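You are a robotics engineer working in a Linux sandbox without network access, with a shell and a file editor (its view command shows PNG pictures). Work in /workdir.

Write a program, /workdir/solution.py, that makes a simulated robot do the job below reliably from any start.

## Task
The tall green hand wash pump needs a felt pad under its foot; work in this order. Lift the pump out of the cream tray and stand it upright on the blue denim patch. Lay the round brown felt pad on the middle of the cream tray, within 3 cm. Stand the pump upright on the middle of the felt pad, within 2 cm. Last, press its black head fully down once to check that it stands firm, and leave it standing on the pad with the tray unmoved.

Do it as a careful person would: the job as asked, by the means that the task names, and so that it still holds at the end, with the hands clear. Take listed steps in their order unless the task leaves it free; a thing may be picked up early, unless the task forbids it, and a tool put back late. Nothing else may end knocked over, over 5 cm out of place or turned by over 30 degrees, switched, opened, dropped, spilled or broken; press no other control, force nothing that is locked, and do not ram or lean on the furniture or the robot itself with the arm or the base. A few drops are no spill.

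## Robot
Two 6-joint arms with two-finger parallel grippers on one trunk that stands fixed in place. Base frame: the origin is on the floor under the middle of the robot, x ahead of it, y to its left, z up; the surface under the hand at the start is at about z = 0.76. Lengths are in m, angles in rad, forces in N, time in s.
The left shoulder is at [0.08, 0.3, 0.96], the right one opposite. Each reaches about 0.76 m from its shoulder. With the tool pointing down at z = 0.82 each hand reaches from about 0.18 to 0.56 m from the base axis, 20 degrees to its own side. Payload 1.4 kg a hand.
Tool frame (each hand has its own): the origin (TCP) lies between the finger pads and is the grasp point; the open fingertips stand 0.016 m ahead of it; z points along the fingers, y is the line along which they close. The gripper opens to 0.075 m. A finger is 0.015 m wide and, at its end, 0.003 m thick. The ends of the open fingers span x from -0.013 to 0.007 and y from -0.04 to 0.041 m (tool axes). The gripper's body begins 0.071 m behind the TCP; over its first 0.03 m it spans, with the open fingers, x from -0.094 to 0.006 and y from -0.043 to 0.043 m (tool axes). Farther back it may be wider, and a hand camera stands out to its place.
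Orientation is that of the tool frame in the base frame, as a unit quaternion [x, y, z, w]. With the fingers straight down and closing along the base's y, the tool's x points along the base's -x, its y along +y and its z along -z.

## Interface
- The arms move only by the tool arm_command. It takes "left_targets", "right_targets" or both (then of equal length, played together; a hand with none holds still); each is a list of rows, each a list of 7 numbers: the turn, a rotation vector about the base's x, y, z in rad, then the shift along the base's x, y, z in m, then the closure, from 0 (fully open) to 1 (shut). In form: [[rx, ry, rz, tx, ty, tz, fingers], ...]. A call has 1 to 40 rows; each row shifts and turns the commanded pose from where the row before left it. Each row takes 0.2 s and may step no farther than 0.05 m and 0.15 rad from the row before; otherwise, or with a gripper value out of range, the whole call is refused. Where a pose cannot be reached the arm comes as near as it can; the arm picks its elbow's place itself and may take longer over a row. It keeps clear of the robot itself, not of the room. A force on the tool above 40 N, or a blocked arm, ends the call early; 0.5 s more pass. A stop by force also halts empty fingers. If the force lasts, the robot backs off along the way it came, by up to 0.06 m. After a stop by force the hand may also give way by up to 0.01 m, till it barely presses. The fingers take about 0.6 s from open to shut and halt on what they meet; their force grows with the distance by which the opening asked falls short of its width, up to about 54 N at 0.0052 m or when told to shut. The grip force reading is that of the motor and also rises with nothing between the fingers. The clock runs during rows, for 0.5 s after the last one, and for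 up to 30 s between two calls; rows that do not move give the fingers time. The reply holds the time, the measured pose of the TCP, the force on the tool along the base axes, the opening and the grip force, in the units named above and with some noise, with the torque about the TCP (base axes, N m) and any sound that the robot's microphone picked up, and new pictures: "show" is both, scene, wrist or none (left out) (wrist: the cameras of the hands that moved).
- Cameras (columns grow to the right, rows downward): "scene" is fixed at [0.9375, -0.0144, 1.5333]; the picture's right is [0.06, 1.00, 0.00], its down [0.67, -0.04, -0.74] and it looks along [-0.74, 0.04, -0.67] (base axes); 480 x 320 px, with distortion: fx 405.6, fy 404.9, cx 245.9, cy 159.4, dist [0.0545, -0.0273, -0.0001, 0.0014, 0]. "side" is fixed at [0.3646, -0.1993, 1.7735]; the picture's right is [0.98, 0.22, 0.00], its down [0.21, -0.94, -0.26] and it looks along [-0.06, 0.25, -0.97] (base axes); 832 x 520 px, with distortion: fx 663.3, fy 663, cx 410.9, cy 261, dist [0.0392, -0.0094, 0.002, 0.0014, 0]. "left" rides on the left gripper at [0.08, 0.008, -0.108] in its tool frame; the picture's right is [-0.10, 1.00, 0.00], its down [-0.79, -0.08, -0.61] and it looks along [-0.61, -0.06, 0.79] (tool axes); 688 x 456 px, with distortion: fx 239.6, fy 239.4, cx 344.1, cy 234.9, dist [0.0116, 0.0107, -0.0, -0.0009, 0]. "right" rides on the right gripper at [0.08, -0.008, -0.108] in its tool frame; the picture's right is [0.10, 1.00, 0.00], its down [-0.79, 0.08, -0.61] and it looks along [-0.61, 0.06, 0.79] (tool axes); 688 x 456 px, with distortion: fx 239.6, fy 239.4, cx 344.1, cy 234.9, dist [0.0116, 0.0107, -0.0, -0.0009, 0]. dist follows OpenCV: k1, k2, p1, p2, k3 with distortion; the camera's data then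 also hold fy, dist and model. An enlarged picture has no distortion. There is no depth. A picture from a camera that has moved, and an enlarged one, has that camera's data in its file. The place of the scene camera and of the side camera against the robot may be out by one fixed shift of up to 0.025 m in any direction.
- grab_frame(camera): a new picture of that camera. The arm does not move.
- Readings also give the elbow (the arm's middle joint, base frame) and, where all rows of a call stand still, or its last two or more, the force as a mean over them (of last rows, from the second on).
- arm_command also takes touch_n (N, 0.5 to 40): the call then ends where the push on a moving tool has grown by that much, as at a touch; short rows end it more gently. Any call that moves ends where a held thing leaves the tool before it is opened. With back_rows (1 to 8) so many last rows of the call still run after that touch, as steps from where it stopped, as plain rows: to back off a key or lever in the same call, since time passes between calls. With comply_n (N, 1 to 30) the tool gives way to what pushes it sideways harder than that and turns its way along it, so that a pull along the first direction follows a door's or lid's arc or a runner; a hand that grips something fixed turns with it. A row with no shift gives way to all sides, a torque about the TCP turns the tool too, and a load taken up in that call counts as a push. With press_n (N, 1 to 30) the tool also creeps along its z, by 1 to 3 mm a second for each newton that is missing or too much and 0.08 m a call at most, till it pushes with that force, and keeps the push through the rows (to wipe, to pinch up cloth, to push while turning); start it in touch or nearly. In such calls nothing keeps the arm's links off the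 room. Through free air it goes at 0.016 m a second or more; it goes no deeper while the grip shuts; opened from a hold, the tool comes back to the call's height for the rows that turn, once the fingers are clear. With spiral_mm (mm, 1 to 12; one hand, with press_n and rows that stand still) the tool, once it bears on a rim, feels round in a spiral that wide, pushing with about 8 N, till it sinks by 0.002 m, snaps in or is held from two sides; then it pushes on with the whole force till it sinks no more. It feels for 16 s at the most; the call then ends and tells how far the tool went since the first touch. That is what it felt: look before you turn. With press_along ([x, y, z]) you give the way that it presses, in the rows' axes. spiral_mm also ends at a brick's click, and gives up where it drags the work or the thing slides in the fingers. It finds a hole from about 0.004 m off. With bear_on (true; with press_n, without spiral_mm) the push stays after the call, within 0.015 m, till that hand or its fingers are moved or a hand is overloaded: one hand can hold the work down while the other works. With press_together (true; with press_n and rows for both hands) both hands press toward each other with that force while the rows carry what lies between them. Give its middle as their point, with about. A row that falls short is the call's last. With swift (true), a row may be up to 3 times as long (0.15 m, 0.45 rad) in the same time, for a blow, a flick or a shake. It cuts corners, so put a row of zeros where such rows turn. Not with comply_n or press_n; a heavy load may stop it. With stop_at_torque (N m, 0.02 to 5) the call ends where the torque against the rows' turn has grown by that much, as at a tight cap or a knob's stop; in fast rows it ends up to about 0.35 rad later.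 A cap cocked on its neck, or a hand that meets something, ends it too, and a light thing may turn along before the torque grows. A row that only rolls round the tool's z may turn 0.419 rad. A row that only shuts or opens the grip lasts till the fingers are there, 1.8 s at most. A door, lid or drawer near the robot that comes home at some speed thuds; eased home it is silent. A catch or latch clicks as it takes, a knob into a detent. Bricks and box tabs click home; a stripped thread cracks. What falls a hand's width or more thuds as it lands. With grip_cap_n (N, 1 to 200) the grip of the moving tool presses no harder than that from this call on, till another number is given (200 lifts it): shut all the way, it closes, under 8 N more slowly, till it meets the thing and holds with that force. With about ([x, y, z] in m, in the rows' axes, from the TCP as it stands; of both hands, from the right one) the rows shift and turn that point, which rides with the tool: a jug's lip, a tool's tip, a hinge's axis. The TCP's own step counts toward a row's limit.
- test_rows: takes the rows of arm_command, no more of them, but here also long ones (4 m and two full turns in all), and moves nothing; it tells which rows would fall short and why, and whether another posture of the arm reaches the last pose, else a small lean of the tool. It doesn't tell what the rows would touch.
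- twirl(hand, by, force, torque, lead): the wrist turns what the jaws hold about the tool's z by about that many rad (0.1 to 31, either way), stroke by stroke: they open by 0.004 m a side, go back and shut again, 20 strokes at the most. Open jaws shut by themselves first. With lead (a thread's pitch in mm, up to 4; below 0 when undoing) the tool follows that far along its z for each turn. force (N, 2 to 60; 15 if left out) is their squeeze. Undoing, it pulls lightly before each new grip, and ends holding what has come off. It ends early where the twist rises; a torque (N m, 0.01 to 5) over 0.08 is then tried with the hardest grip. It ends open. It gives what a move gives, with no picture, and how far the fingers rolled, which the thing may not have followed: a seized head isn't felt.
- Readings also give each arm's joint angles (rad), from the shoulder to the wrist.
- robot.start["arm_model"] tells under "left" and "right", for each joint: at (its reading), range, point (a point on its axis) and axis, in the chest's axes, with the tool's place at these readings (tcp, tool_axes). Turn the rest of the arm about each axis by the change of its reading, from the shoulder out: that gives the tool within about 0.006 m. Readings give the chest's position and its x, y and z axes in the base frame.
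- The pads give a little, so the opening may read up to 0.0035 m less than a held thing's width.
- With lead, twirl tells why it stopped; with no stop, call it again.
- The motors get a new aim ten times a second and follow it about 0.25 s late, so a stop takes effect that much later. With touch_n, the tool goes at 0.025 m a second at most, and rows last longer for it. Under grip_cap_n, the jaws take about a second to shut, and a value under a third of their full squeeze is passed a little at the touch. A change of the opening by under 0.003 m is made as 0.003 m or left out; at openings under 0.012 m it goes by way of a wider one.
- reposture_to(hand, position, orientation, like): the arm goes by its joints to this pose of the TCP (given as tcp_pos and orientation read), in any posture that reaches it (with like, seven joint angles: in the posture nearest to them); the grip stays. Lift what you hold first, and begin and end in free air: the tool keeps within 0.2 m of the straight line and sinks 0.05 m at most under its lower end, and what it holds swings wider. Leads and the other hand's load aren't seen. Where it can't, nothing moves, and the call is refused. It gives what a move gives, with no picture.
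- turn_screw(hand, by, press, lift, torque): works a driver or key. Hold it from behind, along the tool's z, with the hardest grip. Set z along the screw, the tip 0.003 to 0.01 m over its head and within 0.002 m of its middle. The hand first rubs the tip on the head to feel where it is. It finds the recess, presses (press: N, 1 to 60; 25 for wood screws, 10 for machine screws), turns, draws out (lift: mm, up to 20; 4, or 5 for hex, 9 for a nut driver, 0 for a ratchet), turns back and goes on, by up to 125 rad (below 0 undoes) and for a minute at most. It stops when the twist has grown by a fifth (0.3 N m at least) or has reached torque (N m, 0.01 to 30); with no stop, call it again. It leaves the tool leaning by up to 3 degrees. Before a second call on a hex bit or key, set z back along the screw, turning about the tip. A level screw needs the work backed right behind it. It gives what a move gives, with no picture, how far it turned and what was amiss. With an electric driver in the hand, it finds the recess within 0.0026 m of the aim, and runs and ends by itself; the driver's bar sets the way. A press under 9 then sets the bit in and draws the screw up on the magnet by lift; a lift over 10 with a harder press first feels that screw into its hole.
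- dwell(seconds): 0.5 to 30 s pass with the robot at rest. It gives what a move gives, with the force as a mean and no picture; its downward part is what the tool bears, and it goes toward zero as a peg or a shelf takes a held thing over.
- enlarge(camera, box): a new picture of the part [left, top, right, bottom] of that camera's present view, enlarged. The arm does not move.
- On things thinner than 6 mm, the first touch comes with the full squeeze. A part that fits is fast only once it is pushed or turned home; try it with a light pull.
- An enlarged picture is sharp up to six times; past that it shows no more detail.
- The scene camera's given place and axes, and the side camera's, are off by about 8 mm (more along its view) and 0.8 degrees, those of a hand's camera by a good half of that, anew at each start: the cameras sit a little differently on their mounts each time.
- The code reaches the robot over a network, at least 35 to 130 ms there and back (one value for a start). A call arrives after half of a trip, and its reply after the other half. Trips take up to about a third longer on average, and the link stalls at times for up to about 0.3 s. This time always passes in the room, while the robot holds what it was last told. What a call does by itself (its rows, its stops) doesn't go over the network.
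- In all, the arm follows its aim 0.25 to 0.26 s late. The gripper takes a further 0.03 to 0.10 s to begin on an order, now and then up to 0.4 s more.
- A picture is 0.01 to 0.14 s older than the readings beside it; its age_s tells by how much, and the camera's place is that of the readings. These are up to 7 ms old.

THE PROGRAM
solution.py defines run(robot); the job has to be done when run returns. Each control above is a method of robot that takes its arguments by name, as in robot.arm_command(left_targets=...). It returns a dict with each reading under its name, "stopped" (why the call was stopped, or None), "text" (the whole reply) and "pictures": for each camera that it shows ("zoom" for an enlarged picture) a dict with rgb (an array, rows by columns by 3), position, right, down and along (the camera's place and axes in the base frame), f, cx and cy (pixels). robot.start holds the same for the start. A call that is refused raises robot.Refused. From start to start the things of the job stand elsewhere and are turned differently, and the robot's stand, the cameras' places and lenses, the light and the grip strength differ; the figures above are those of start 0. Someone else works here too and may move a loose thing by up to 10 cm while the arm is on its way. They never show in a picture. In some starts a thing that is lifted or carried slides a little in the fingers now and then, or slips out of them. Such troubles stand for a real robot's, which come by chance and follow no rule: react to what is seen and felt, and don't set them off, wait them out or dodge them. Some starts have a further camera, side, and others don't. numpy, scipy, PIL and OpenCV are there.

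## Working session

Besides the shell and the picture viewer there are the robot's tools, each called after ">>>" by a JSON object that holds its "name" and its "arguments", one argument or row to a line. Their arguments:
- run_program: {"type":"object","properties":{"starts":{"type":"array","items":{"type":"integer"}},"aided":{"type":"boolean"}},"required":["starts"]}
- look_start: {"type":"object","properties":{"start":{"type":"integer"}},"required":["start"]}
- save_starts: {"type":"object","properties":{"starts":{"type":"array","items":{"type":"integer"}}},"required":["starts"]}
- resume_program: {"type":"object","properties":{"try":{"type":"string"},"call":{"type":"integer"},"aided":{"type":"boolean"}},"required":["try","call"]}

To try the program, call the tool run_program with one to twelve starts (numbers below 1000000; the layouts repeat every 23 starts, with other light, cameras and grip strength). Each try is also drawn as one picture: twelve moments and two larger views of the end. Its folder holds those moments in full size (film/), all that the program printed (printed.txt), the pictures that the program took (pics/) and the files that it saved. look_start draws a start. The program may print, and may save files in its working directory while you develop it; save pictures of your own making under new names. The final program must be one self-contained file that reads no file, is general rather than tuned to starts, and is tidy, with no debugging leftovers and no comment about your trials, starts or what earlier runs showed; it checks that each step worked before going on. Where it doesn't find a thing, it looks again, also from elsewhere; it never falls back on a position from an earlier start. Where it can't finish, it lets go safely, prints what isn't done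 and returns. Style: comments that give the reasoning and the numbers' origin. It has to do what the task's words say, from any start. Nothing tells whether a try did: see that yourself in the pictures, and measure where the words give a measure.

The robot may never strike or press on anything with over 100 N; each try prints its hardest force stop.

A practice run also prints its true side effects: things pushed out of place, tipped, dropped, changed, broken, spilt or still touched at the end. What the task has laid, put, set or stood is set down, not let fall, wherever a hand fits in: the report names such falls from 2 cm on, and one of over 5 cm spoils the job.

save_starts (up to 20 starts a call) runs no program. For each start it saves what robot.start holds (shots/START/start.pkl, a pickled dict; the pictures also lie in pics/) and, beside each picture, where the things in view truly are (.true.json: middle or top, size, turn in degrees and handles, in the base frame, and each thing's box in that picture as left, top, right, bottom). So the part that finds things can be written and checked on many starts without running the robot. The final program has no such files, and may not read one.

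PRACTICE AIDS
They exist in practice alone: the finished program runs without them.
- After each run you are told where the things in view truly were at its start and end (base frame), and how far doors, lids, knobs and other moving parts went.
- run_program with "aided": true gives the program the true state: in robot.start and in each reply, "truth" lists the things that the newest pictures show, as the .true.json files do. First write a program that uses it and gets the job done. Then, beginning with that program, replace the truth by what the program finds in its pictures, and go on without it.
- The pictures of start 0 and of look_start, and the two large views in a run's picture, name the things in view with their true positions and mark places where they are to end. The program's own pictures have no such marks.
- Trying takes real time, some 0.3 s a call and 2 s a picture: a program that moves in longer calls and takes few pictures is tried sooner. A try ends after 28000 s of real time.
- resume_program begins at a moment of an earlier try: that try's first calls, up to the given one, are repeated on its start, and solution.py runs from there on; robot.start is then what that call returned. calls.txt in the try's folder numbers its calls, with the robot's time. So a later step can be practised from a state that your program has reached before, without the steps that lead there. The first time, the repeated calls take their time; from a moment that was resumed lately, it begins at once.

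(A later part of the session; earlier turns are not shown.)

```bash
cd /workdir; ls runs/003_start0 runs/003_start0/pics | head -70; cat runs/003_start0/printed.txt | grep -v '^right_\|^left_\|^chest' | head -120
```

```text
runs/003_start0:
calls.txt
film
film.png
log.pkl
pics
printed.txt
solution.py

runs/003_start0/pics:
000_left.json
000_left.png
000_right.json
000_right.png
000_scene.json
000_scene.png
000_side.json
000_side.png
001_zoom.json
001_zoom.png
002_zoom.json
002_zoom.png
004_right.json
004_right.png
005_right.json
005_right.png
007_right.json
007_right.png
008_right.json
008_right.png
008_scene.json
008_scene.png
033_right.json
033_right.png
034_right.json
034_right.png
037_left.json
037_left.png
038_left.json
038_left.png
039_left.json
039_left.png
040_left.json
040_left.png
040_scene.json
040_scene.png
065_left.json
065_left.png
066_left.json
066_left.png
067_left.json
067_left.png
069_left.json
069_left.png
070_left.json
070_left.png
071_left.json
071_left.png
071_scene.json
071_scene.png
079_left.json
079_left.png
092_left.json
092_left.png
<class 'list'> ['hand wash pump', 'denim patch', 'felt pad', 'guest tray', 'hand wash pump head', 'red wool cake', 'sewing machine sew key', 'sewing machine foot lifter', 'wool winder crank', 'wool winder spindle', 'white bobbin', 'blue thread spool', 'sewing machine', 'button press ram', 'brass thimble', 'bare steel bobbin']
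3.57 times; it has an f, cx and cy of its own
{'position': array([ 0.9375, -0.0144,  1.5333]), 'right': array([0.059 , 0.9983, 0.    ]), 'down': array([ 0.6693, -0.0396, -0.7419]), 'along': array([-0.7406,  0.0438, -0.6705]), 'f': 1447.4, 'cx': 171.9, 'cy': -109.3, 'age_s': 0.094} (320, 480, 3)
{'position': array([ 0.3167, -0.3101,  0.9916]), 'right': array([-0.0946,  0.9955,  0.0074]), 'down': array([0.7847, 0.07  , 0.6158]), 'along': array([ 0.6125,  0.0641, -0.7879]), 'f': 825.9, 'cx': 323.3, 'cy': 225.7, 'age_s': 0.025} (452, 688, 3)
3 right d [0.   0.   0.08] -> [ 0.3975 -0.3002  0.9586] F [0.0, -0.7, -3.2] T [-0.03, -0.06, 0.05] w 0.075 0.0 t 1.5 None
4 right d [-0.0575  0.2615  0.0314] -> [ 0.339  -0.0402  0.9964] F [-1.1, -2.3, -0.5] T [0.02, 0.06, 0.02] w 0.075 0.1 t 4.0 None
    err [-0.9628 -1.4986  6.4   ] [ 0.8208 -0.3461 -0.362 ]
time: 4.0
right joints allow a turn about the tool's z of: [2.094, -2.094]
5 right d [ 0.001   0.0015 -0.0364] -> [ 0.3427 -0.0365  0.9581] F [3.0, 1.7, 1.4] T [0.0, 0.07, -0.01] w 0.075 0.0 t 5.4 None
    err [ 2.7372  2.2014 -1.9   ] [-0.4899  0.301  -0.013 ]
6 right d [ 0.0046  0.0046 -0.0481] -> [ 0.3462 -0.0321  0.9104] F [2.5, 2.1, -0.1] T [-0.02, 0.05, 0.0] w 0.075 0.0 t 6.8 None
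    err [-1.0734 -0.2218  0.4   ] [-0.2657 -0.1931 -0.2482]
7 right d [ 0.0376  0.0343 -0.0304] -> [ 0.3803 -0.0006  0.8826] F [-4.0, -2.1, 0.5] T [-0.02, 0.01, -0.04] w 0.075 0.1 t 8.0 None
    err [-3.5261 -2.8377  2.6   ] [ 0.3486 -0.5474  0.2049]
8 right d [0.    0.    0.002] -> [0.3813 0.0006 0.8843] F [-2.3, -2.2, -0.3] T [-0.01, 0.04, -0.04] w 0.075 0.0 t 8.9 None
9 right d [0.    0.    0.002] -> [0.382  0.0012 0.8856] F [-2.0, -2.2, -0.7] T [0.05, -0.04, -0.06] w 0.075 0.0 t 9.9 None
10 right d [0.    0.    0.002] -> [0.3812 0.0002 0.8849] F [-1.6, -1.0, -1.5] T [0.04, -0.07, -0.04] w 0.075 0.2 t 10.8 None
11 right d [ 0.     0.    -0.002] -> [0.3813 0.0002 0.8848] F [-1.7, -1.5, -1.2] T [-0.01, -0.02, -0.06] w 0.075 0.1 t 11.8 None
12 right d [ 0.     0.    -0.002] -> [0.3813 0.0005 0.8848] F [-1.7, -1.6, 1.7] T [-0.04, 0.01, -0.07] w 0.075 0.1 t 12.7 None
13 right d [ 0.     0.    -0.002] -> [0.382  0.0011 0.8841] F [-1.2, -0.1, 1.7] T [-0.04, 0.03, -0.03] w 0.075 0.0 t 13.7 None
14 right d [ 0.     0.    -0.002] -> [0.3833 0.0023 0.8826] F [0.3, -0.2, 1.4] T [-0.08, 0.05, -0.01] w 0.075 0.1 t 14.6 None
15 right d [-0.0014  0.0015  0.    ] -> [0.3823 0.0029 0.8822] F [-1.1, 0.2, 1.9] T [-0.01, 0.03, 0.01] w 0.075 0.0 t 15.6 None
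16 right d [-0.0014  0.0015  0.    ] -> [0.3817 0.0039 0.8823] F [-0.2, -1.3, 0.9] T [-0.04, 0.03, 0.02] w 0.075 0.1 t 16.5 None
17 right d [-0.0014  0.0015  0.    ] -> [0.3802 0.0057 0.8822] F [0.0, -1.5, 1.4] T [-0.02, 0.06, 0.03] w 0.075 0.1 t 17.5 None
18 right d [ 0.0014 -0.0015 -0.    ] -> [0.3805 0.0048 0.8822] F [0.0, -0.1, 1.0] T [-0.05, 0.04, 0.0] w 0.075 0.1 t 18.4 None
19 right d [ 0.0014 -0.0015 -0.    ] -> [0.381  0.0043 0.8821] F [-1.6, -0.3, 1.1] T [-0.02, 0.04, -0.03] w 0.075 0.0 t 19.4 None
20 right d [ 0.0014 -0.0015 -0.    ] -> [0.3821 0.0034 0.882 ] F [-0.4, 0.3, 1.8] T [-0.01, 0.04, -0.06] w 0.075 0.1 t 20.3 None
21 right d [ 0.0014 -0.0015 -0.    ] -> [0.3834 0.0018 0.8819] F [-1.3, 0.8, 1.9] T [-0.01, 0.03, -0.06] w 0.075 0.0 t 21.3 None
22 right d [-0.0015 -0.0014 -0.    ] -> [0.3832 0.0015 0.8816] F [1.5, 1.7, 0.9] T [-0.02, -0.01, -0.03] w 0.075 0.0 t 22.2 None
23 right d [-0.0015 -0.0014 -0.    ] -> [ 0.3813 -0.0018  0.8778] F [0.8, 2.8, 0.0] T [-0.06, 0.04, -0.02] w 0.075 0.1 t 23.2 None
24 right d [-0.0015 -0.0014 -0.    ] -> [ 0.3792 -0.0036  0.8754] F [3.0, 2.8, -0.5] T [-0.06, 0.03, -0.02] w 0.075 0.0 t 24.1 None
25 right d [0.0015 0.0014 0.    ] -> [ 0.3793 -0.0037  0.8754] F [1.0, 1.9, -0.3] T [-0.05, 0.02, -0.02] w 0.075 0.1 t 25.1 None
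26 right d [0.0015 0.0014 0.    ] -> [ 0.3797 -0.0033  0.8756] F [-3.1, -1.8, -0.9] T [-0.06, 0.03, -0.05] w 0.075 0.1 t 26.1 None
27 right d [0.0015 0.0014 0.    ] -> [ 0.3829 -0.0007  0.8798] F [-3.6, -2.1, 0.4] T [-0.02, 0.02, -0.05] w 0.075 0.0 t 27.0 None
28 right d [0.0015 0.0014 0.    ] -> [0.3845 0.0008 0.8796] F [-3.5, -2.5, 0.2] T [-0.01, -0.01, -0.02] w 0.075 0.0 t 28.0 None
30 right d [-0.0592 -0.0531  0.0404] -> [ 0.3262 -0.053   0.9132] F [0.1, -0.3, -3.6] T [-0.01, 0.0, 0.01] w 0.075 0.0 t 29.4 None
    err [ 0.8583 -0.6523 -6.8   ] [-0.3986  0.8127  0.3191]
31 left d [0.   0.   0.08] -> [0.396  0.2971 0.9594] F [-0.1, 0.3, -2.3] T [0.02, -0.03, 0.0] w 0.075 0.0 t 30.8 None
32 left d [-0.0692 -0.175   0.0306] -> [0.3285 0.1227 0.9941] F [3.4, -1.5, 1.4] T [-0.02, 0.04, -0.03] w 0.075 0.0 t 32.9 None
    err [1.6665 0.589  4.1   ] [-0.3419  0.0805 -0.1505]
time: 32.9
left joints allow a turn about the tool's z of: [2.094, -2.094]
33 left d [-0.0017 -0.0006 -0.0341] -> [0.3271 0.1229 0.9613] F [3.4, -1.4, 1.3] T [0.0, 0.05, -0.04] w 0.075 0.0 t 34.3 None
    err [0.2665 0.789  1.3   ] [-0.1513 -0.2024  0.3446]
34 left d [ 0.0081 -0.0063 -0.0513] -> [0.3352 0.1157 0.9092] F [3.6, -1.1, 0.4] T [0.0, 0.06, -0.07] w 0.075 0.2 t 35.6 None
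    err [ 0.046 -0.864 -0.8  ] [ 0.2499 -0.1222  0.2277]
35 left d [ 0.0416 -0.0269 -0.0292] -> [0.3718 0.0907 0.8791] F [-4.9, 2.6, 1.4] T [0.07, 0.08, 0.0] w 0.075 0.1 t 36.8 None
    err [-4.9565  1.871  -0.9   ] [ 0.1926  0.1163 -0.0842]
36 left d [0.    0.    0.002] -> [0.3733 0.0899 0.8811] F [-2.6, 0.4, 0.2] T [0.01, -0.01, 0.07] w 0.075 0.1 t 37.8 None
37 left d [0.    0.    0.002] -> [0.3748 0.0888 0.8831] F [-1.1, 0.5, -0.6] T [-0.01, -0.05, 0.03] w 0.075 0.0 t 38.7 None
38 left d [0.    0.    0.002] -> [0.3742 0.0894 0.8828] F [-0.9, 1.1, -1.9] T [-0.03, -0.09, 0.03] w 0.075 0.1 t 39.7 None
39 left d [ 0.     0.    -0.002] -> [0.3742 0.0894 0.8827] F [0.4, -0.7, -1.0] T [-0.01, -0.02, 0.05] w 0.075 0.0 t 40.6 None
40 left d [ 0.     0.    -0.002] -> [0.3744 0.0892 0.8828] F [0.2, 0.0, 1.0] T [0.04, 0.03, 0.03] w 0.075 0.0 t 41.6 None
41 left d [ 0.     0.    -0.002] -> [0.3752 0.0887 0.8834] F [-0.6, -0.1, 2.1] T [-0.02, 0.01, 0.01] w 0.075 0.0 t 42.5 None
42 left d [ 0.     0.    -0.002] -> [0.3764 0.0878 0.8826] F [-0.7, -0.7, 1.9] T [0.05, 0.06, 0.08] w 0.075 0.0 t 43.5 None
43 left d [ 0.0011  0.0017 -0.    ] -> [0.3772 0.0893 0.8827] F [0.7, -1.1, 2.2] T [0.03, 0.08, 0.1] w 0.075 0.2 t 44.5 None
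44 left d [ 0.0011  0.0017 -0.    ] -> [0.3784 0.0906 0.8825] F [-2.5, -0.6, 1.8] T [0.02, 0.05, 0.1] w 0.075 0.1 t 45.4 None
45 left d [ 0.0011  0.0017 -0.    ] -> [0.3795 0.0929 0.8823] F [0.3, -0.3, 1.3] T [0.04, 0.06, 0.07] w 0.075 0.1 t 46.4 None
46 left d [-0.0011 -0.0017  0.    ] -> [0.3789 0.0919 0.8822] F [-0.2, 0.2, 2.2] T [0.01, 0.04, 0.01] w 0.075 0.1 t 47.3 None
47 left d [-0.0011 -0.0017  0.    ] -> [0.3784 0.0913 0.8822] F [-0.5, 0.7, 2.2] T [0.07, 0.05, -0.03] w 0.075 0.1 t 48.2 None
48 left d [-0.0011 -0.0017  0.    ] -> [0.377  0.0893 0.8822] F [0.8, 0.9, 2.4] T [0.02, 0.09, -0.06] w 0.075 0.1 t 49.2 None
49 left d [-0.0011 -0.0017  0.    ] -> [0.3757 0.0875 0.882 ] F [1.0, 0.1, 2.3] T [0.05, 0.06, -0.07] w 0.075 0.1 t 50.1 None
50 left d [-0.0017  0.0011 -0.    ] -> [0.3745 0.0882 0.8807] F [1.4, 0.3, 1.8] T [0.03, 0.06, -0.02] w 0.075 0.1 t 51.1 None
51 left d [-0.0017  0.0011 -0.    ] -> [0.3717 0.0896 0.8774] F [3.4, -0.5, -0.7] T [0.02, 0.02, -0.03] w 0.075 0.0 t 52.0 None
52 left d [-0.0017  0.0011 -0.    ] -> [0.3704 0.0908 0.8766] F [3.0, -1.7, -0.7] T [-0.01, 0.09, -0.03] w 0.075 0.2 t 53.0 None
53 left d [ 0.0017 -0.0011  0.    ] -> [0.3704 0.0908 0.8766] F [2.6, -0.7, -0.5] T [0.06, 0.04, -0.04] w 0.075 0.0 t 54.0 None
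54 left d [ 0.0017 -0.0011  0.    ] -> [0.3705 0.0908 0.8765] F [-0.5, 1.4, -0.3] T [0.03, 0.02, -0.04] w 0.075 0.0 t 54.9 None
55 left d [ 0.0017 -0.0011  0.    ] -> [0.3719 0.0896 0.878 ] F [-1.7, 3.2, 0.0] T [0.04, 0.06, -0.07] w 0.075 0.0 t 55.9 None
56 left d [ 0.0017 -0.0011  0.    ] -> [0.3735 0.0885 0.8776] F [-2.1, 2.4, 0.6] T [0.01, 0.01, -0.04] w 0.075 0.0 t 56.8 None
58 left d [-0.0633  0.0447  0.0424] -> [0.3124 0.1309 0.9171] F [-1.5, 2.0, -3.3] T [-0.13, -0.04, -0.03] w 0.075 0.0 t 58.2 None
    err [ 2.2075 -2.305  -2.9   ] [ 0.0028 -0.2802  0.1291]
59 left d [ 0.1076  0.1391 -0.0171] -> [0.4202 0.268  0.9065] F [-6.0, -0.4, -1.1] T [-0.02, -0.03, -0.01] w 0.075 0.0 t 60.4 None
    err [ 0.2 -2.   6.5] [-0.3438 -1.0313 -0.4584]
60 left d [ 0.0498  0.002  -0.0765] -> [0.468  0.27   0.8306] F [-5.4, 0.1, -0.7] T [-0.05, 0.0, -0.04] w 0.045 0.0 t 62.0 None
    err [-2.   0.   0.6] [0.2292 0.573  0.3438]
61 left d [ 0.002   0.     -0.0306] -> [0.4752 0.2697 0.803 ] F [0.3, -0.7, 1.3] T [-0.02, -0.01, 0.05] w 0.0 38.9 t 63.5 None
    err [ 5.2 -0.3  3. ] [ 0.1146 -0.573   0.2292]
62 left d [ 0.    0.   -0.04] -> [0.4722 0.2703 0.7943] F [-4.3, 1.0, 0.2] T [0.01, -0.04, 0.0] w 0.0 39.0 t 64.8 stopped in row 4 (left hand): the force on the tool changed by as much as was asked; the commanded pose now lies on the row's line, as far along as the tool got
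time: 64.8
left joints allow a turn about the tool's z of: [2.094, -1.92]
stopped in row 4 (left hand): the force on the tool changed by as much as was asked; the commanded pose now lies on the row's line, as far along as the tool got
63 left d [ 0.     0.    -0.002] -> [0.4721 0.2705 0.7945] F [-1.1, -0.8, -0.3] T [0.0, -0.04, 0.03] w 0.0 39.4 t 66.0 None
64 left d [ 0.     0.    -0.002] -> [0.4724 0.2705 0.7943] F [1.1, 0.3, 0.7] T [0.01, 0.08, 0.01] w 0.0 38.8 t 67.1 None
65 left d [ 0.     0.    -0.002] -> [0.4732 0.2704 0.794 ] F [1.0, -0.4, 0.7] T [0.02, 0.04, 0.02] w 0.0 39.0 t 68.3 None
66 left d [ 0.     0.    -0.002] -> [0.4742 0.2706 0.7933] F [1.5, -0.9, 0.5] T [-0.01, 0.04, -0.02] w 0.0 39.0 t 69.4 None
67 left d [ 0.     0.    -0.002] -> [0.4748 0.2705 0.793 ] F [0.3, -0.8, 1.8] T [0.02, -0.01, 0.02] w 0.0 39.1 t 70.6 None
68 left d [ 0.     0.    -0.002] -> [0.475  0.2702 0.7907] F [-0.6, -0.5, 1.6] T [0.05, 0.01, 0.03] w 0.0 38.8 t 71.7 None
70 left d [0.    0.    0.002] -> [0.4739 0.2703 0.7902] F [0.8, -0.3, 0.8] T [-0.01, 0.0, 0.0] w 0.0 38.7 t 72.9 None
71 left d [0.    0.    0.002] -> [0.4737 0.2705 0.7903] F [0.3, -0.3, 0.5] T [0.01, 0.0, 0.0] w 0.0 39.6 t 74.1 None
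72 left d [0.    0.    0.002] -> [0.4731 0.2706 0.7904] F [-2.5, -0.9, 0.6] T [0.02, -0.03, 0.03] w 0.0 38.7 t 75.2 None
73 left d [0.    0.    0.002] -> [0.472  0.2704 0.7909] F [-1.3, 0.2, -0.2] T [0.02, -0.03, 0.02] w 0.0 39.2 t 76.4 None
74 left d [0.    0.    0.002] -> [0.4707 0.2707 0.7915] F [-2.4, -0.4, -1.2] T [-0.01, -0.06, 0.01] w 0.0 39.1 t 77.5 None
75 left d [0.    0.    0.002] -> [0.4702 0.2708 0.7918] F [-1.8, -0.5, -1.0] T [-0.03, -0.07, 0.03] w 0.0 39.0 t 78.7 None
76 left d [0.    0.    0.002] -> [0.4703 0.2709 0.7937] F [-1.2, -0.8, -0.6] T [-0.01, -0.04, 0.01] w 0.0 38.9 t 79.8 None
77 left d [0.    0.    0.002] -> [0.4699 0.271  0.794 ] F [1.7, -0.9, -0.8] T [0.0, -0.02, 0.01] w 0.0 39.0 t 81.0 None
78 left d [0.    0.    0.002] -> [0.4686 0.2709 0.7946] F [0.5, -0.6, -1.5] T [-0.02, -0.01, 0.02] w 0.0 39.1 t 82.1 None
79 left d [0.    0.    0.002] -> [0.4682 0.2709 0.7961] F [-1.6, -0.7, -1.6] T [-0.02, -0.06, 0.03] w 0.0 38.7 t 83.3 None
80 left d [0.   0.   0.08] -> [0.4708 0.2712 0.8769] F [7.2, -1.1, -1.7] T [0.01, 0.05, 0.01] w 0.075 0.1 t 84.7 None
```

View /workdir/runs/003_start0/film.png

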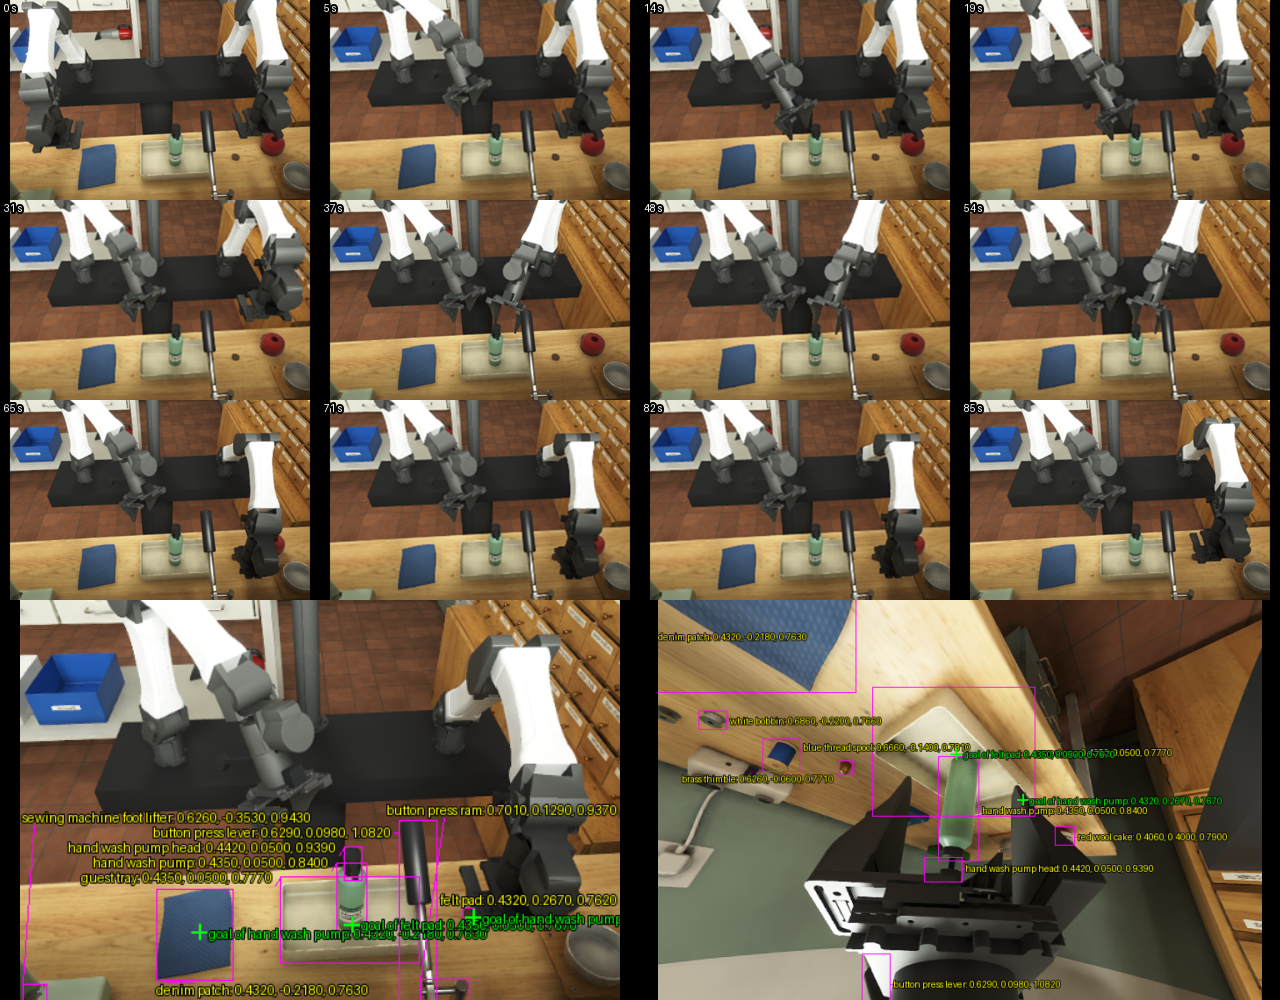

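```bash
cd /workdir; cat > dev/mp.py <<'E'
import sys,cv2,numpy as np,os
# montage: cols scale files...
cols=int(sys.argv[1]); sc=float(sys.argv[2]); ims=[]
for f in sys.argv[3:]:
    im=cv2.imread(f); im=cv2.resize(im,None,fx=sc,fy=sc,interpolation=cv2.INTER_AREA if sc<1 else cv2.INTER_CUBIC)
    cv2.putText(im,os.path.basename(f)[:-4],(5,16),0,0.5,(0,255,255),1); ims.append(im)
H=max(i.shape[0] for i in ims);W=max(i.shape[1] for i in ims)
rows=(len(ims)+cols-1)//cols
M=np.zeros((rows*H,cols*W,3),np.uint8)
for k,i in enumerate(ims): M[k//cols*H:k//cols*H+i.shape[0],k%cols*W:k%cols*W+i.shape[1]]=i
cv2.imwrite('/workdir/dev/m.png',M);print(M.shape)
E
cd runs/003_start0/pics; python3 /workdir/dev/mp.py 3 1 001_zoom.png 002_zoom.png 004_right.png 005_right.png 007_right.png 008_right.png 039_left.png 069_left.png 079_left.png; head -20 ../calls.txt
```

```text
(1368, 2064, 3)
1 0.1 s enlarge
2 0.1 s enlarge
3 1.5 s arm_command
4 4.0 s arm_command
5 5.4 s arm_command
6 6.8 s arm_command
7 8.0 s arm_command
8 8.9 s arm_command
9 9.9 s arm_command
10 10.8 s arm_command
11 11.8 s arm_command
12 12.7 s arm_command
13 13.7 s arm_command
14 14.6 s arm_command
15 15.6 s arm_command
16 16.5 s arm_command
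17 17.5 s arm_command
18 18.4 s arm_command
19 19.4 s arm_command
20 20.3 s arm_command
```

View /workdir/dev/m.png

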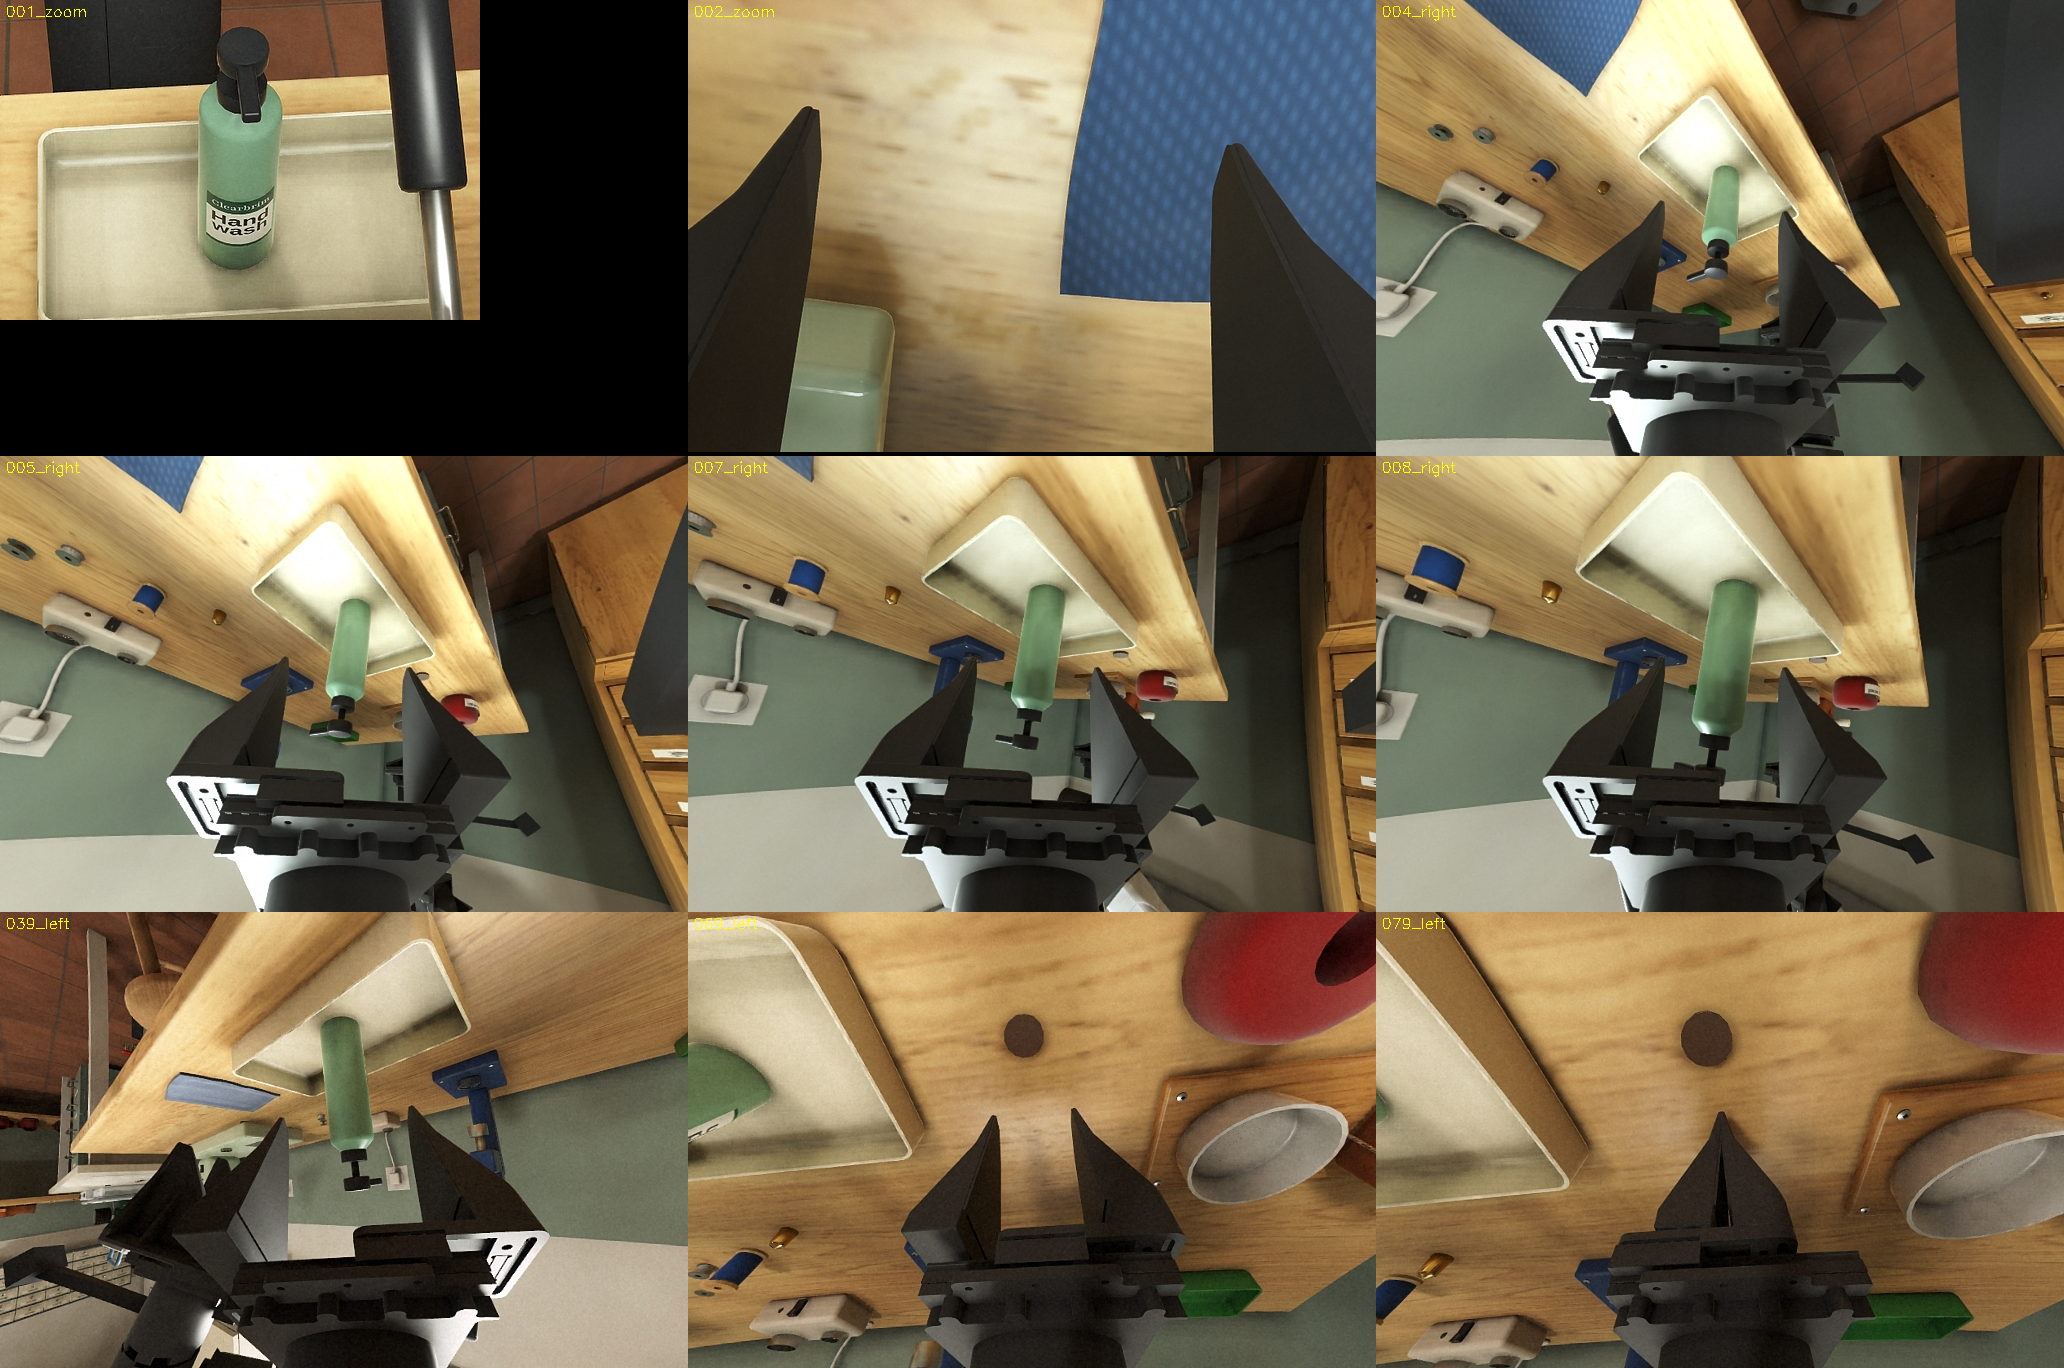

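```bash
cd /workdir; cat > dev/kin.py <<'E'
import numpy as np
from scipy.spatial.transform import Rotation as Ro
np.set_printoptions(precision=2,suppress=True,linewidth=200)
J6=[0,1,3,4,5,6]
class Kin:
    def __init__(s,start,h):
        m=start['arm_model'][h]; c=np.array([0,0,0.96])
        s.at=np.array(m['at'])[J6]; s.pt=np.array(m['point'])[J6]+c; s.ax=np.array(m['axis'])[J6]; s.ax/=np.linalg.norm(s.ax,axis=1,keepdims=True)
        s.tcp=np.array(m['tcp'])+c; s.R=Ro.from_matrix(np.array(m['tool_axes']).T).as_matrix()
        if np.abs(s.R-Ro.from_quat(start[h+'_orientation']).as_matrix()).max()>np.abs(s.R.T-Ro.from_quat(start[h+'_orientation']).as_matrix()).max(): print('T?')
    def fk(s,q):
        R=np.eye(3);t=np.zeros(3);A=[];P=[]
        for i in range(6):
            A.append(R@s.ax[i]);P.append(R@s.pt[i]+t)
            Ri=Ro.from_rotvec(s.ax[i]*(q[i]-s.at[i])).as_matrix()
            t=t+R@(s.pt[i]-Ri@s.pt[i]);R=R@Ri
        p=R@s.tcp+t;A=np.array(A);P=np.array(P)
        return p,R@s.R,np.r_[np.cross(A,p-P).T,A.T]
    def ik(s,p,R,q):
        q=np.array(q,float)
        for i in range(30):
            p0,R0,J=s.fk(q);e=np.r_[p-p0,Ro.from_matrix(R@R0.T).as_rotvec()]
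            if abs(e).max()<1e-7:break
            q+=np.linalg.solve(J.T@J+1e-6*np.eye(6),J.T@e)
        return q
E
cat > dev/an1.py <<'E'
import pickle,sys
from kin import *
log=pickle.load(open(sys.argv[1]+'/log.pkl','rb'));st=log[0][2]
for h,y in(('right',-.3),('left',.3)):
    K=Kin(st,h);p=np.array(st[h+'_tcp_pos']);R=Ro.from_quat(st[h+'_orientation'])
    for i,(n,k,r) in enumerate(log):
        if n!='arm_command' or h+'_targets' not in k: continue
        for row in k[h+'_targets']: p=p+row[3:6];R=Ro.from_rotvec(row[:3])*R
        q=np.array(r[h+'_joint angles'])[J6];pm=np.array(r[h+'_tcp_pos']);Rm=Ro.from_quat(r[h+'_orientation']).as_matrix()
        qc=K.ik(p,R.as_matrix(),q);pf,Rf,J=K.fk(q)
        tau=J.T@np.r_[r[h+'_contact_force'],r[h+'_torque']]
        print(i,h[0],'cmd-meas',(p-pm)*1000,'dq mrad',((qc-q)*1000).round(0),'q',(q*1000).round(0),'tau',tau,'fk',((pf-pm)*1000).round(1))
        if r['stopped']: break
E
cd dev; python3 an1.py ../runs/003_start0
```

```text
3 r cmd-meas [ 0.5 -0.3  5.6] dq mrad [ -2. -13.  -4.   3.   1.  -0.] q [  -3.  438. 1374. 1340. 1562.   -3.] tau [-0.19  0.96  0.6  -0.21  0.15 -0.08] fk [0.2 0.5 0.4]
4 r cmd-meas [ 1.46  1.2  -0.8 ] dq mrad [ 2.  4. -2. -5.  4. -3.] q [ 747.  340. 1349. 1178. 1566.    3.] tau [-0.34  0.12  0.67  0.62  0.1  -0.05] fk [ 0.1 -0.1 -0.1]
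5 r cmd-meas [-1.27 -1.    1.1 ] dq mrad [  2. -16.  18. -13.   4.  -2.] q [ 752.  138. 1801.  688. 1573.   -2.] tau [-0.32 -0.47 -1.29 -0.83  0.1  -0.  ] fk [-0.1  0.2  0.3]
6 r cmd-meas [-0.2  -0.78  0.7 ] dq mrad [ -3. -10.  15. -17.  -7.  -5.] q [ 756.   28. 2244.   84. 1581.    2.] tau [-0.07 -0.07 -0.93 -0.59  0.01  0.01] fk [ 0.3 -0.   0.3]
7 r cmd-meas [ 3.33  2.06 -1.9 ] dq mrad [ -4.  16. -12.  -6.  -8.  -4.] q [ 752.  244. 2128.  -26. 1571.   -2.] tau [ 0.48  0.15  1.3   0.82 -0.16  0.08] fk [-0.1 -0.1 -0.3]
8 r cmd-meas [ 2.33  0.86 -1.6 ] dq mrad [ -4.  12. -10.  -0.  -8.  -4.] q [ 752.  244. 2122.  -24. 1571.   -2.] tau [-0.06  0.4   1.2   0.71  0.02  0.04] fk [ 0.  -0.2 -0.1]
9 r cmd-meas [ 1.63  0.26 -0.9 ] dq mrad [-4.  8. -9.  5. -8. -4.] q [ 752.  244. 2117.  -21. 1571.   -2.] tau [-0.17  0.45  1.17  0.63  0.08  0.04] fk [ 0.1 -0.1 -0.1]
10 r cmd-meas [2.43 1.26 1.8 ] dq mrad [ -4.   4. -13.   8.  -8.  -4.] q [ 752.  244. 2117.  -16. 1571.   -2.] tau [ 0.12  0.69  1.07  0.5  -0.02  0.03] fk [ 0.2  0.2 -0.1]
11 r cmd-meas [ 2.33  1.26 -0.1 ] dq mrad [-4.  8. -9. -0. -8. -4.] q [ 752.  244. 2117.  -16. 1571.   -2.] tau [-0.03  0.67  1.17  0.61  0.05  0.03] fk [0.1 0.2 0. ]
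12 r cmd-meas [ 2.33  0.96 -2.1 ] dq mrad [-4. 12. -5. -7. -8. -4.] q [ 752.  244. 2117.  -17. 1571.   -2.] tau [-0.07 -0.5   0.2   0.26  0.07  0.03] fk [0.2 0.1 0.2]
13 r cmd-meas [ 1.63  0.36 -3.4 ] dq mrad [-4. 12. -1. -9. -8. -4.] q [ 752.  248. 2117.  -23. 1571.   -2.] tau [ 0.3  -0.59 -0.24 -0.   -0.1   0.05] fk [0.2 0.1 0. ]
14 r cmd-meas [ 0.33 -0.84 -3.9 ] dq mrad [-4. 10.  3. -5. -6. -4.] q [ 752.  255. 2117.  -35. 1569.   -2.] tau [-0.17 -0.51 -0.44 -0.12  0.08 -0.03] fk [-0.   0.4  0.3]
15 r cmd-meas [-0.04  0.02 -3.5 ] dq mrad [-1.  8.  3. -5. -3. -0.] q [ 754.  257. 2117.  -35. 1571.   -2.] tau [ 0.41 -0.72 -0.43 -0.11 -0.17  0.04] fk [ 0.5  0.1 -0.2]
16 r cmd-meas [-0.8   0.48 -3.6 ] dq mrad [ 2.  8.  3. -5.  1.  4.] q [ 757.  257. 2117.  -35. 1571.   -2.] tau [-0.34 -0.25  0.08  0.13  0.13 -0.06] fk [ 0.2  0.  -0.3]
17 r cmd-meas [-0.67  0.14 -3.5 ] dq mrad [ 2.  8.  2. -5.  3.  3.] q [ 763.  257. 2117.  -35. 1573.    3.] tau [-0.45 -0.45 -0.1   0.06  0.14 -0.05] fk [-0.1  0.1 -0.2]
18 r cmd-meas [ 0.4  -0.42 -3.5 ] dq mrad [-2.  8.  3. -5. -1. -1.] q [ 761.  257. 2117.  -35. 1573.    3.] tau [-0.03 -0.35 -0.27 -0.07  0.02 -0.01] fk [ 0.3  0.3 -0.2]
19 r cmd-meas [ 1.26 -1.38 -3.4 ] dq mrad [-4.  8.  3. -5. -5. -4.] q [ 757.  257. 2117.  -35. 1573.    2.] tau [ 0.36 -0.32  0.11  0.16 -0.13  0.07] fk [ 1.  -0.5 -0.1]
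20 r cmd-meas [ 1.53 -1.94 -3.3 ] dq mrad [-8.  8.  1. -5. -8. -6.] q [ 756.  257. 2119.  -35. 1571.    0.] tau [ 0.16 -0.72 -0.57 -0.2  -0.05  0.08] fk [-0.5 -0.2 -0.7]
21 r cmd-meas [ 1.59 -1.81 -3.2 ] dq mrad [-7.  8.  0. -5. -8. -7.] q [ 749.  257. 2119.  -35. 1567.   -3.] tau [ 0.59 -0.74 -0.51 -0.16 -0.21  0.12] fk [-0.  -0.4 -0.6]
22 r cmd-meas [ 0.33 -2.87 -2.9 ] dq mrad [-7.  1.  7. -5. -8. -7.] q [ 749.  257. 2121.  -37. 1567.   -3.] tau [ 0.07 -0.55 -1.07 -0.57 -0.    0.01] fk [ 0.  -0.3 -0.7]
23 r cmd-meas [ 0.77 -0.93  0.9 ] dq mrad [-5. -4.  4. -6. -7. -5.] q [ 747.  255. 2133.  -38. 1566.   -5.] tau [ 0.64 -0.13 -0.77 -0.43 -0.22  0.07] fk [-0.2 -0.1 -0.1]
24 r cmd-meas [ 1.4 -0.5  3.3] dq mrad [ -5. -11.   4.  -8.  -7.  -5.] q [ 747.  255. 2142.  -38. 1566.   -5.] tau [-0.02 -0.08 -1.16 -0.69  0.03 -0.  ] fk [-0.4 -0.4 -0.9]
25 r cmd-meas [2.77 0.97 3.3 ] dq mrad [-5. -4. -5. -6. -7. -5.] q [ 747.  255. 2142.  -38. 1566.   -5.] tau [ 0.29  0.   -0.54 -0.32 -0.09  0.03] fk [-0.5 -0.3 -0.9]
26 r cmd-meas [3.83 1.93 3.1 ] dq mrad [ -5.   3. -12.  -2.  -7.  -5.] q [ 747.  255. 2140.  -40. 1566.   -5.] tau [ 0.29  0.73  1.57  0.89 -0.08  0.05] fk [-0.1  0.  -0.1]
27 r cmd-meas [ 2.09  0.69 -1.1 ] dq mrad [-5. 10. -9. -0. -7. -5.] q [ 747.  255. 2128.  -40. 1566.   -5.] tau [ 0.35  0.19  1.25  0.78 -0.12  0.08] fk [-0.3  0.2 -0.1]
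28 r cmd-meas [ 1.95  0.56 -0.9 ] dq mrad [-3.  7. -8.  2. -7. -5.] q [ 745.  264. 2119.  -40. 1566.   -5.] tau [ 0.22  0.26  1.36  0.82 -0.07  0.03] fk [ 0.4 -0.4 -0.5]
30 r cmd-meas [1.09 1.21 5.9 ] dq mrad [  1. -11.  -8.   7.   5.   4.] q [ 745.   94. 2032.  506. 1560.   -9.] tau [-0.09  1.25  1.19  0.32  0.05 -0.03] fk [0.  0.4 0.2]
31 l cmd-meas [1.4 0.3 5.4] dq mrad [  0.  -8. -11.   7.   1.   0.] q [   5.  433. 1379. 1340. 1564.   -5.] tau [-0.1   0.7   0.47 -0.11  0.07 -0.01] fk [0.5 0.3 0.2]
32 l cmd-meas [-0.27 -0.29  1.3 ] dq mrad [  5. -11.   9.  -9.   8.   7.] q [ 581.  113. 1637. 1127. 1564.   -9.] tau [-0.17 -0.27 -1.19 -0.9   0.06 -0.05] fk [0.2 0.1 0.1]
33 l cmd-meas [-0.53 -1.08  0.  ] dq mrad [ 8. -5.  7. -8.  9.  4.] q [ 586. -126. 2059.  679. 1573.    2.] tau [-0.19 -0.34 -1.33 -0.9   0.07 -0.05] fk [0.2 0.1 0.2]
34 l cmd-meas [-0.58 -0.21  0.8 ] dq mrad [ 3. -7.  7. -8. -2. -3.] q [ 595. -213. 2464.  105. 1585.    5.] tau [-0.29 -0.26 -1.21 -0.73  0.11 -0.07] fk [0.3 0.5 0.3]
35 l cmd-meas [ 4.38 -2.08  1.7 ] dq mrad [ -3.   8.  -9. -12.  -5.  -4.] q [ 593.   38. 2377.  -54. 1576.    2.] tau [ 0.21  0.06  1.53  1.03 -0.08  0.01] fk [-0.   0.2 -0.3]
36 l cmd-meas [ 2.88 -1.28  1.7 ] dq mrad [-3.  4. -9. -2. -5. -4.] q [ 593.   37. 2372.  -54. 1576.    2.] tau [ 0.35  0.11  0.74  0.45 -0.13  0.09] fk [-0.  -0.  -0.2]
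37 l cmd-meas [ 1.38 -0.18  1.7 ] dq mrad [-3. -1. -6.  4. -5. -4.] q [ 593.   37. 2365.  -51. 1576.    2.] tau [0.04 0.26 0.57 0.28 0.   0.02] fk [-0.   0.1 -0.2]
38 l cmd-meas [ 1.98 -0.78  4.  ] dq mrad [-2. -6. -6.  2. -5. -2.] q [ 592.   37. 2361.  -40. 1576.    0.] tau [-0.19  0.69  1.03  0.45  0.11 -0.01] fk [ 0.1  0.3 -0. ]
39 l cmd-meas [ 1.98 -0.78  2.1 ] dq mrad [-3. -1. -2. -7. -5. -2.] q [ 593.   37. 2361.  -40. 1576.    0.] tau [ 0.09  0.28  0.08 -0.03 -0.02  0.05] fk [-0.1  0.   0.1]
40 l cmd-meas [ 1.78 -0.58  0.  ] dq mrad [ -3.   4.   2. -14.  -5.  -4.] q [ 593.   37. 2361.  -42. 1576.    2.] tau [-0.07 -0.32 -0.36 -0.12  0.05  0.  ] fk [ 0.  -0.1  0.2]
41 l cmd-meas [ 0.98 -0.08 -2.6 ] dq mrad [ -2.   9.   5. -17.  -3.  -2.] q [ 592.   37. 2363.  -49. 1574.    0.] tau [ 0.15 -0.72 -0.59 -0.21 -0.08  0.04] fk [-0.1  0.1 -0.1]
42 l cmd-meas [-0.22  0.82 -3.8 ] dq mrad [ -2.   7.   9. -16.  -5.  -2.] q [ 592.   44. 2363.  -59. 1576.    0.] tau [ 0.29 -0.59 -0.52 -0.15 -0.1   0.09] fk [ 0.1  0.5 -0.4]
43 l cmd-meas [ 0.09  0.98 -3.9 ] dq mrad [ -3.   7.   9. -16.  -4.  -5.] q [ 586.   44. 2363.  -59. 1571.   -2.] tau [ 0.1  -0.8  -1.09 -0.46 -0.03  0.11] fk [ 0.1  0.3 -0.5]
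44 l cmd-meas [-0.    1.34 -3.7 ] dq mrad [ -5.   7.   9. -16.  -5.  -5.] q [ 581.   44. 2363.  -59. 1567.   -7.] tau [ 0.61 -0.46  0.03  0.15 -0.25  0.16] fk [-0.3  0.2 -0.3]
45 l cmd-meas [ 0.01  0.71 -3.5 ] dq mrad [ -3.   7.   9. -16.  -3.  -5.] q [ 572.   44. 2363.  -59. 1560.  -12.] tau [-0.04 -0.43 -0.52 -0.19  0.03  0.05] fk [-0.  -0.  -0.1]
46 l cmd-meas [-0.5   0.04 -3.4 ] dq mrad [  0.   7.   9. -16.  -0.   0.] q [ 576.   44. 2363.  -59. 1562.  -12.] tau [-0.03 -0.73 -0.63 -0.21  0.01  0.01] fk [-0.1 -0.  -0. ]
47 l cmd-meas [-1.11 -1.02 -3.4 ] dq mrad [  5.   7.   9. -16.   5.   5.] q [ 578.   44. 2363.  -59. 1562.  -12.] tau [-0.09 -0.65 -0.41 -0.07  0.05 -0.06] fk [ 0.  -0.1 -0. ]
48 l cmd-meas [-0.82 -0.68 -3.4 ] dq mrad [  5.   7.   9. -16.   7.   7.] q [ 585.   44. 2363.  -59. 1564.   -9.] tau [-0.39 -0.79 -0.81 -0.28  0.13 -0.07] fk [ 0.1 -0.1 -0. ]
49 l cmd-meas [-0.63 -0.55 -3.2 ] dq mrad [  5.   7.   9. -16.   9.   7.] q [ 592.   44. 2363.  -59. 1567.   -5.] tau [-0.17 -0.81 -0.99 -0.4   0.06 -0.08] fk [ 0.1 -0.3  0.2]
50 l cmd-meas [-1.1  -0.14 -1.9 ] dq mrad [  4.  -0.  10. -12.   7.   5.] q [ 593.   44. 2370.  -63. 1569.   -3.] tau [-0.37 -0.66 -0.9  -0.38  0.15 -0.05] fk [-0.1 -0.2 -0.4]
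51 l cmd-meas [ 0.04 -0.43  1.4 ] dq mrad [  4.  -8.   8. -15.   7.   5.] q [ 593.   44. 2379.  -61. 1569.   -3.] tau [-0.53  0.02 -0.81 -0.5   0.23 -0.09] fk [-0.2  0.4 -0.5]
52 l cmd-meas [-0.32 -0.52  2.2 ] dq mrad [  4. -11.  11. -13.   7.   6.] q [ 593.   40. 2384.  -63. 1569.   -3.] tau [-0.07  0.03 -0.88 -0.53 -0.02  0.01] fk [ 0.2 -0.3  0.3]
53 l cmd-meas [ 1.34 -1.63  2.2 ] dq mrad [  4.  -4.   3. -13.   7.   5.] q [ 593.   40. 2384.  -63. 1569.   -3.] tau [-0.29  0.03 -0.64 -0.38  0.14 -0.09] fk [ 0.2 -0.3  0.3]
54 l cmd-meas [ 2.9  -2.74  2.3 ] dq mrad [  4.   2.  -4. -12.   7.   5.] q [ 593.   42. 2384.  -63. 1569.   -3.] tau [-0.29  0.24  0.55  0.32  0.13 -0.08] fk [-0.  -0.2 -0.3]
55 l cmd-meas [ 3.17 -2.65  0.8 ] dq mrad [  4.   7.  -7. -12.   7.   5.] q [ 593.   44. 2379.  -63. 1569.   -3.] tau [-0.57  0.34  1.18  0.72  0.23 -0.12] fk [-0.1  0.1 -0.8]
56 l cmd-meas [ 3.23 -2.66  1.2 ] dq mrad [  4.   7.  -8. -11.   7.   5.] q [ 593.   51. 2372.  -63. 1569.   -3.] tau [-0.27  0.05  0.88  0.55  0.11 -0.07] fk [-0.2  0.2 -0.5]
58 l cmd-meas [ 1.02 -0.35  4.1 ] dq mrad [-0. -7. -7.  6.  1.  1.] q [ 592. -154. 2262.  506. 1576.    5.] tau [-0.22  0.93  1.68  0.71  0.05 -0.02] fk [-0.1  0.2  0.1]
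59 l cmd-meas [ 0.82  1.65 -2.4 ] dq mrad [ -4.  14. -10.   7.   5.   6.] q [  79.  524. 1450. 1148. 1567.   72.] tau [ 0.35  0.66  1.88  1.36 -0.16  0.01] fk [ 0.2 -0.3  0. ]
60 l cmd-meas [ 2.82  1.65 -3.  ] dq mrad [ -5.  15. -14.  -1.   3.   1.] q [  68.  820. 1271. 1061. 1574.   73.] tau [ 0.16  0.97  1.8   1.26 -0.09 -0.05] fk [-0.1 -0.4 -0. ]
61 l cmd-meas [-2.38  1.95 -6.  ] dq mrad [-3.  9.  9. -8. -1. -5.] q [  66.  866. 1300.  965. 1574.   72.] tau [ 0.23 -0.58 -0.38 -0.04 -0.14  0.08] fk [-0.   0.3 -0.4]
62 l cmd-meas [  0.62   1.35 -37.3 ] dq mrad [  -3.   66.   36. -104.   -1.   -5.] q [  66.  880. 1312.  951. 1574.   72.] tau [-0.28  0.6   1.38  1.02  0.13 -0.05] fk [ 0.1 -0.1 -0.1]
```

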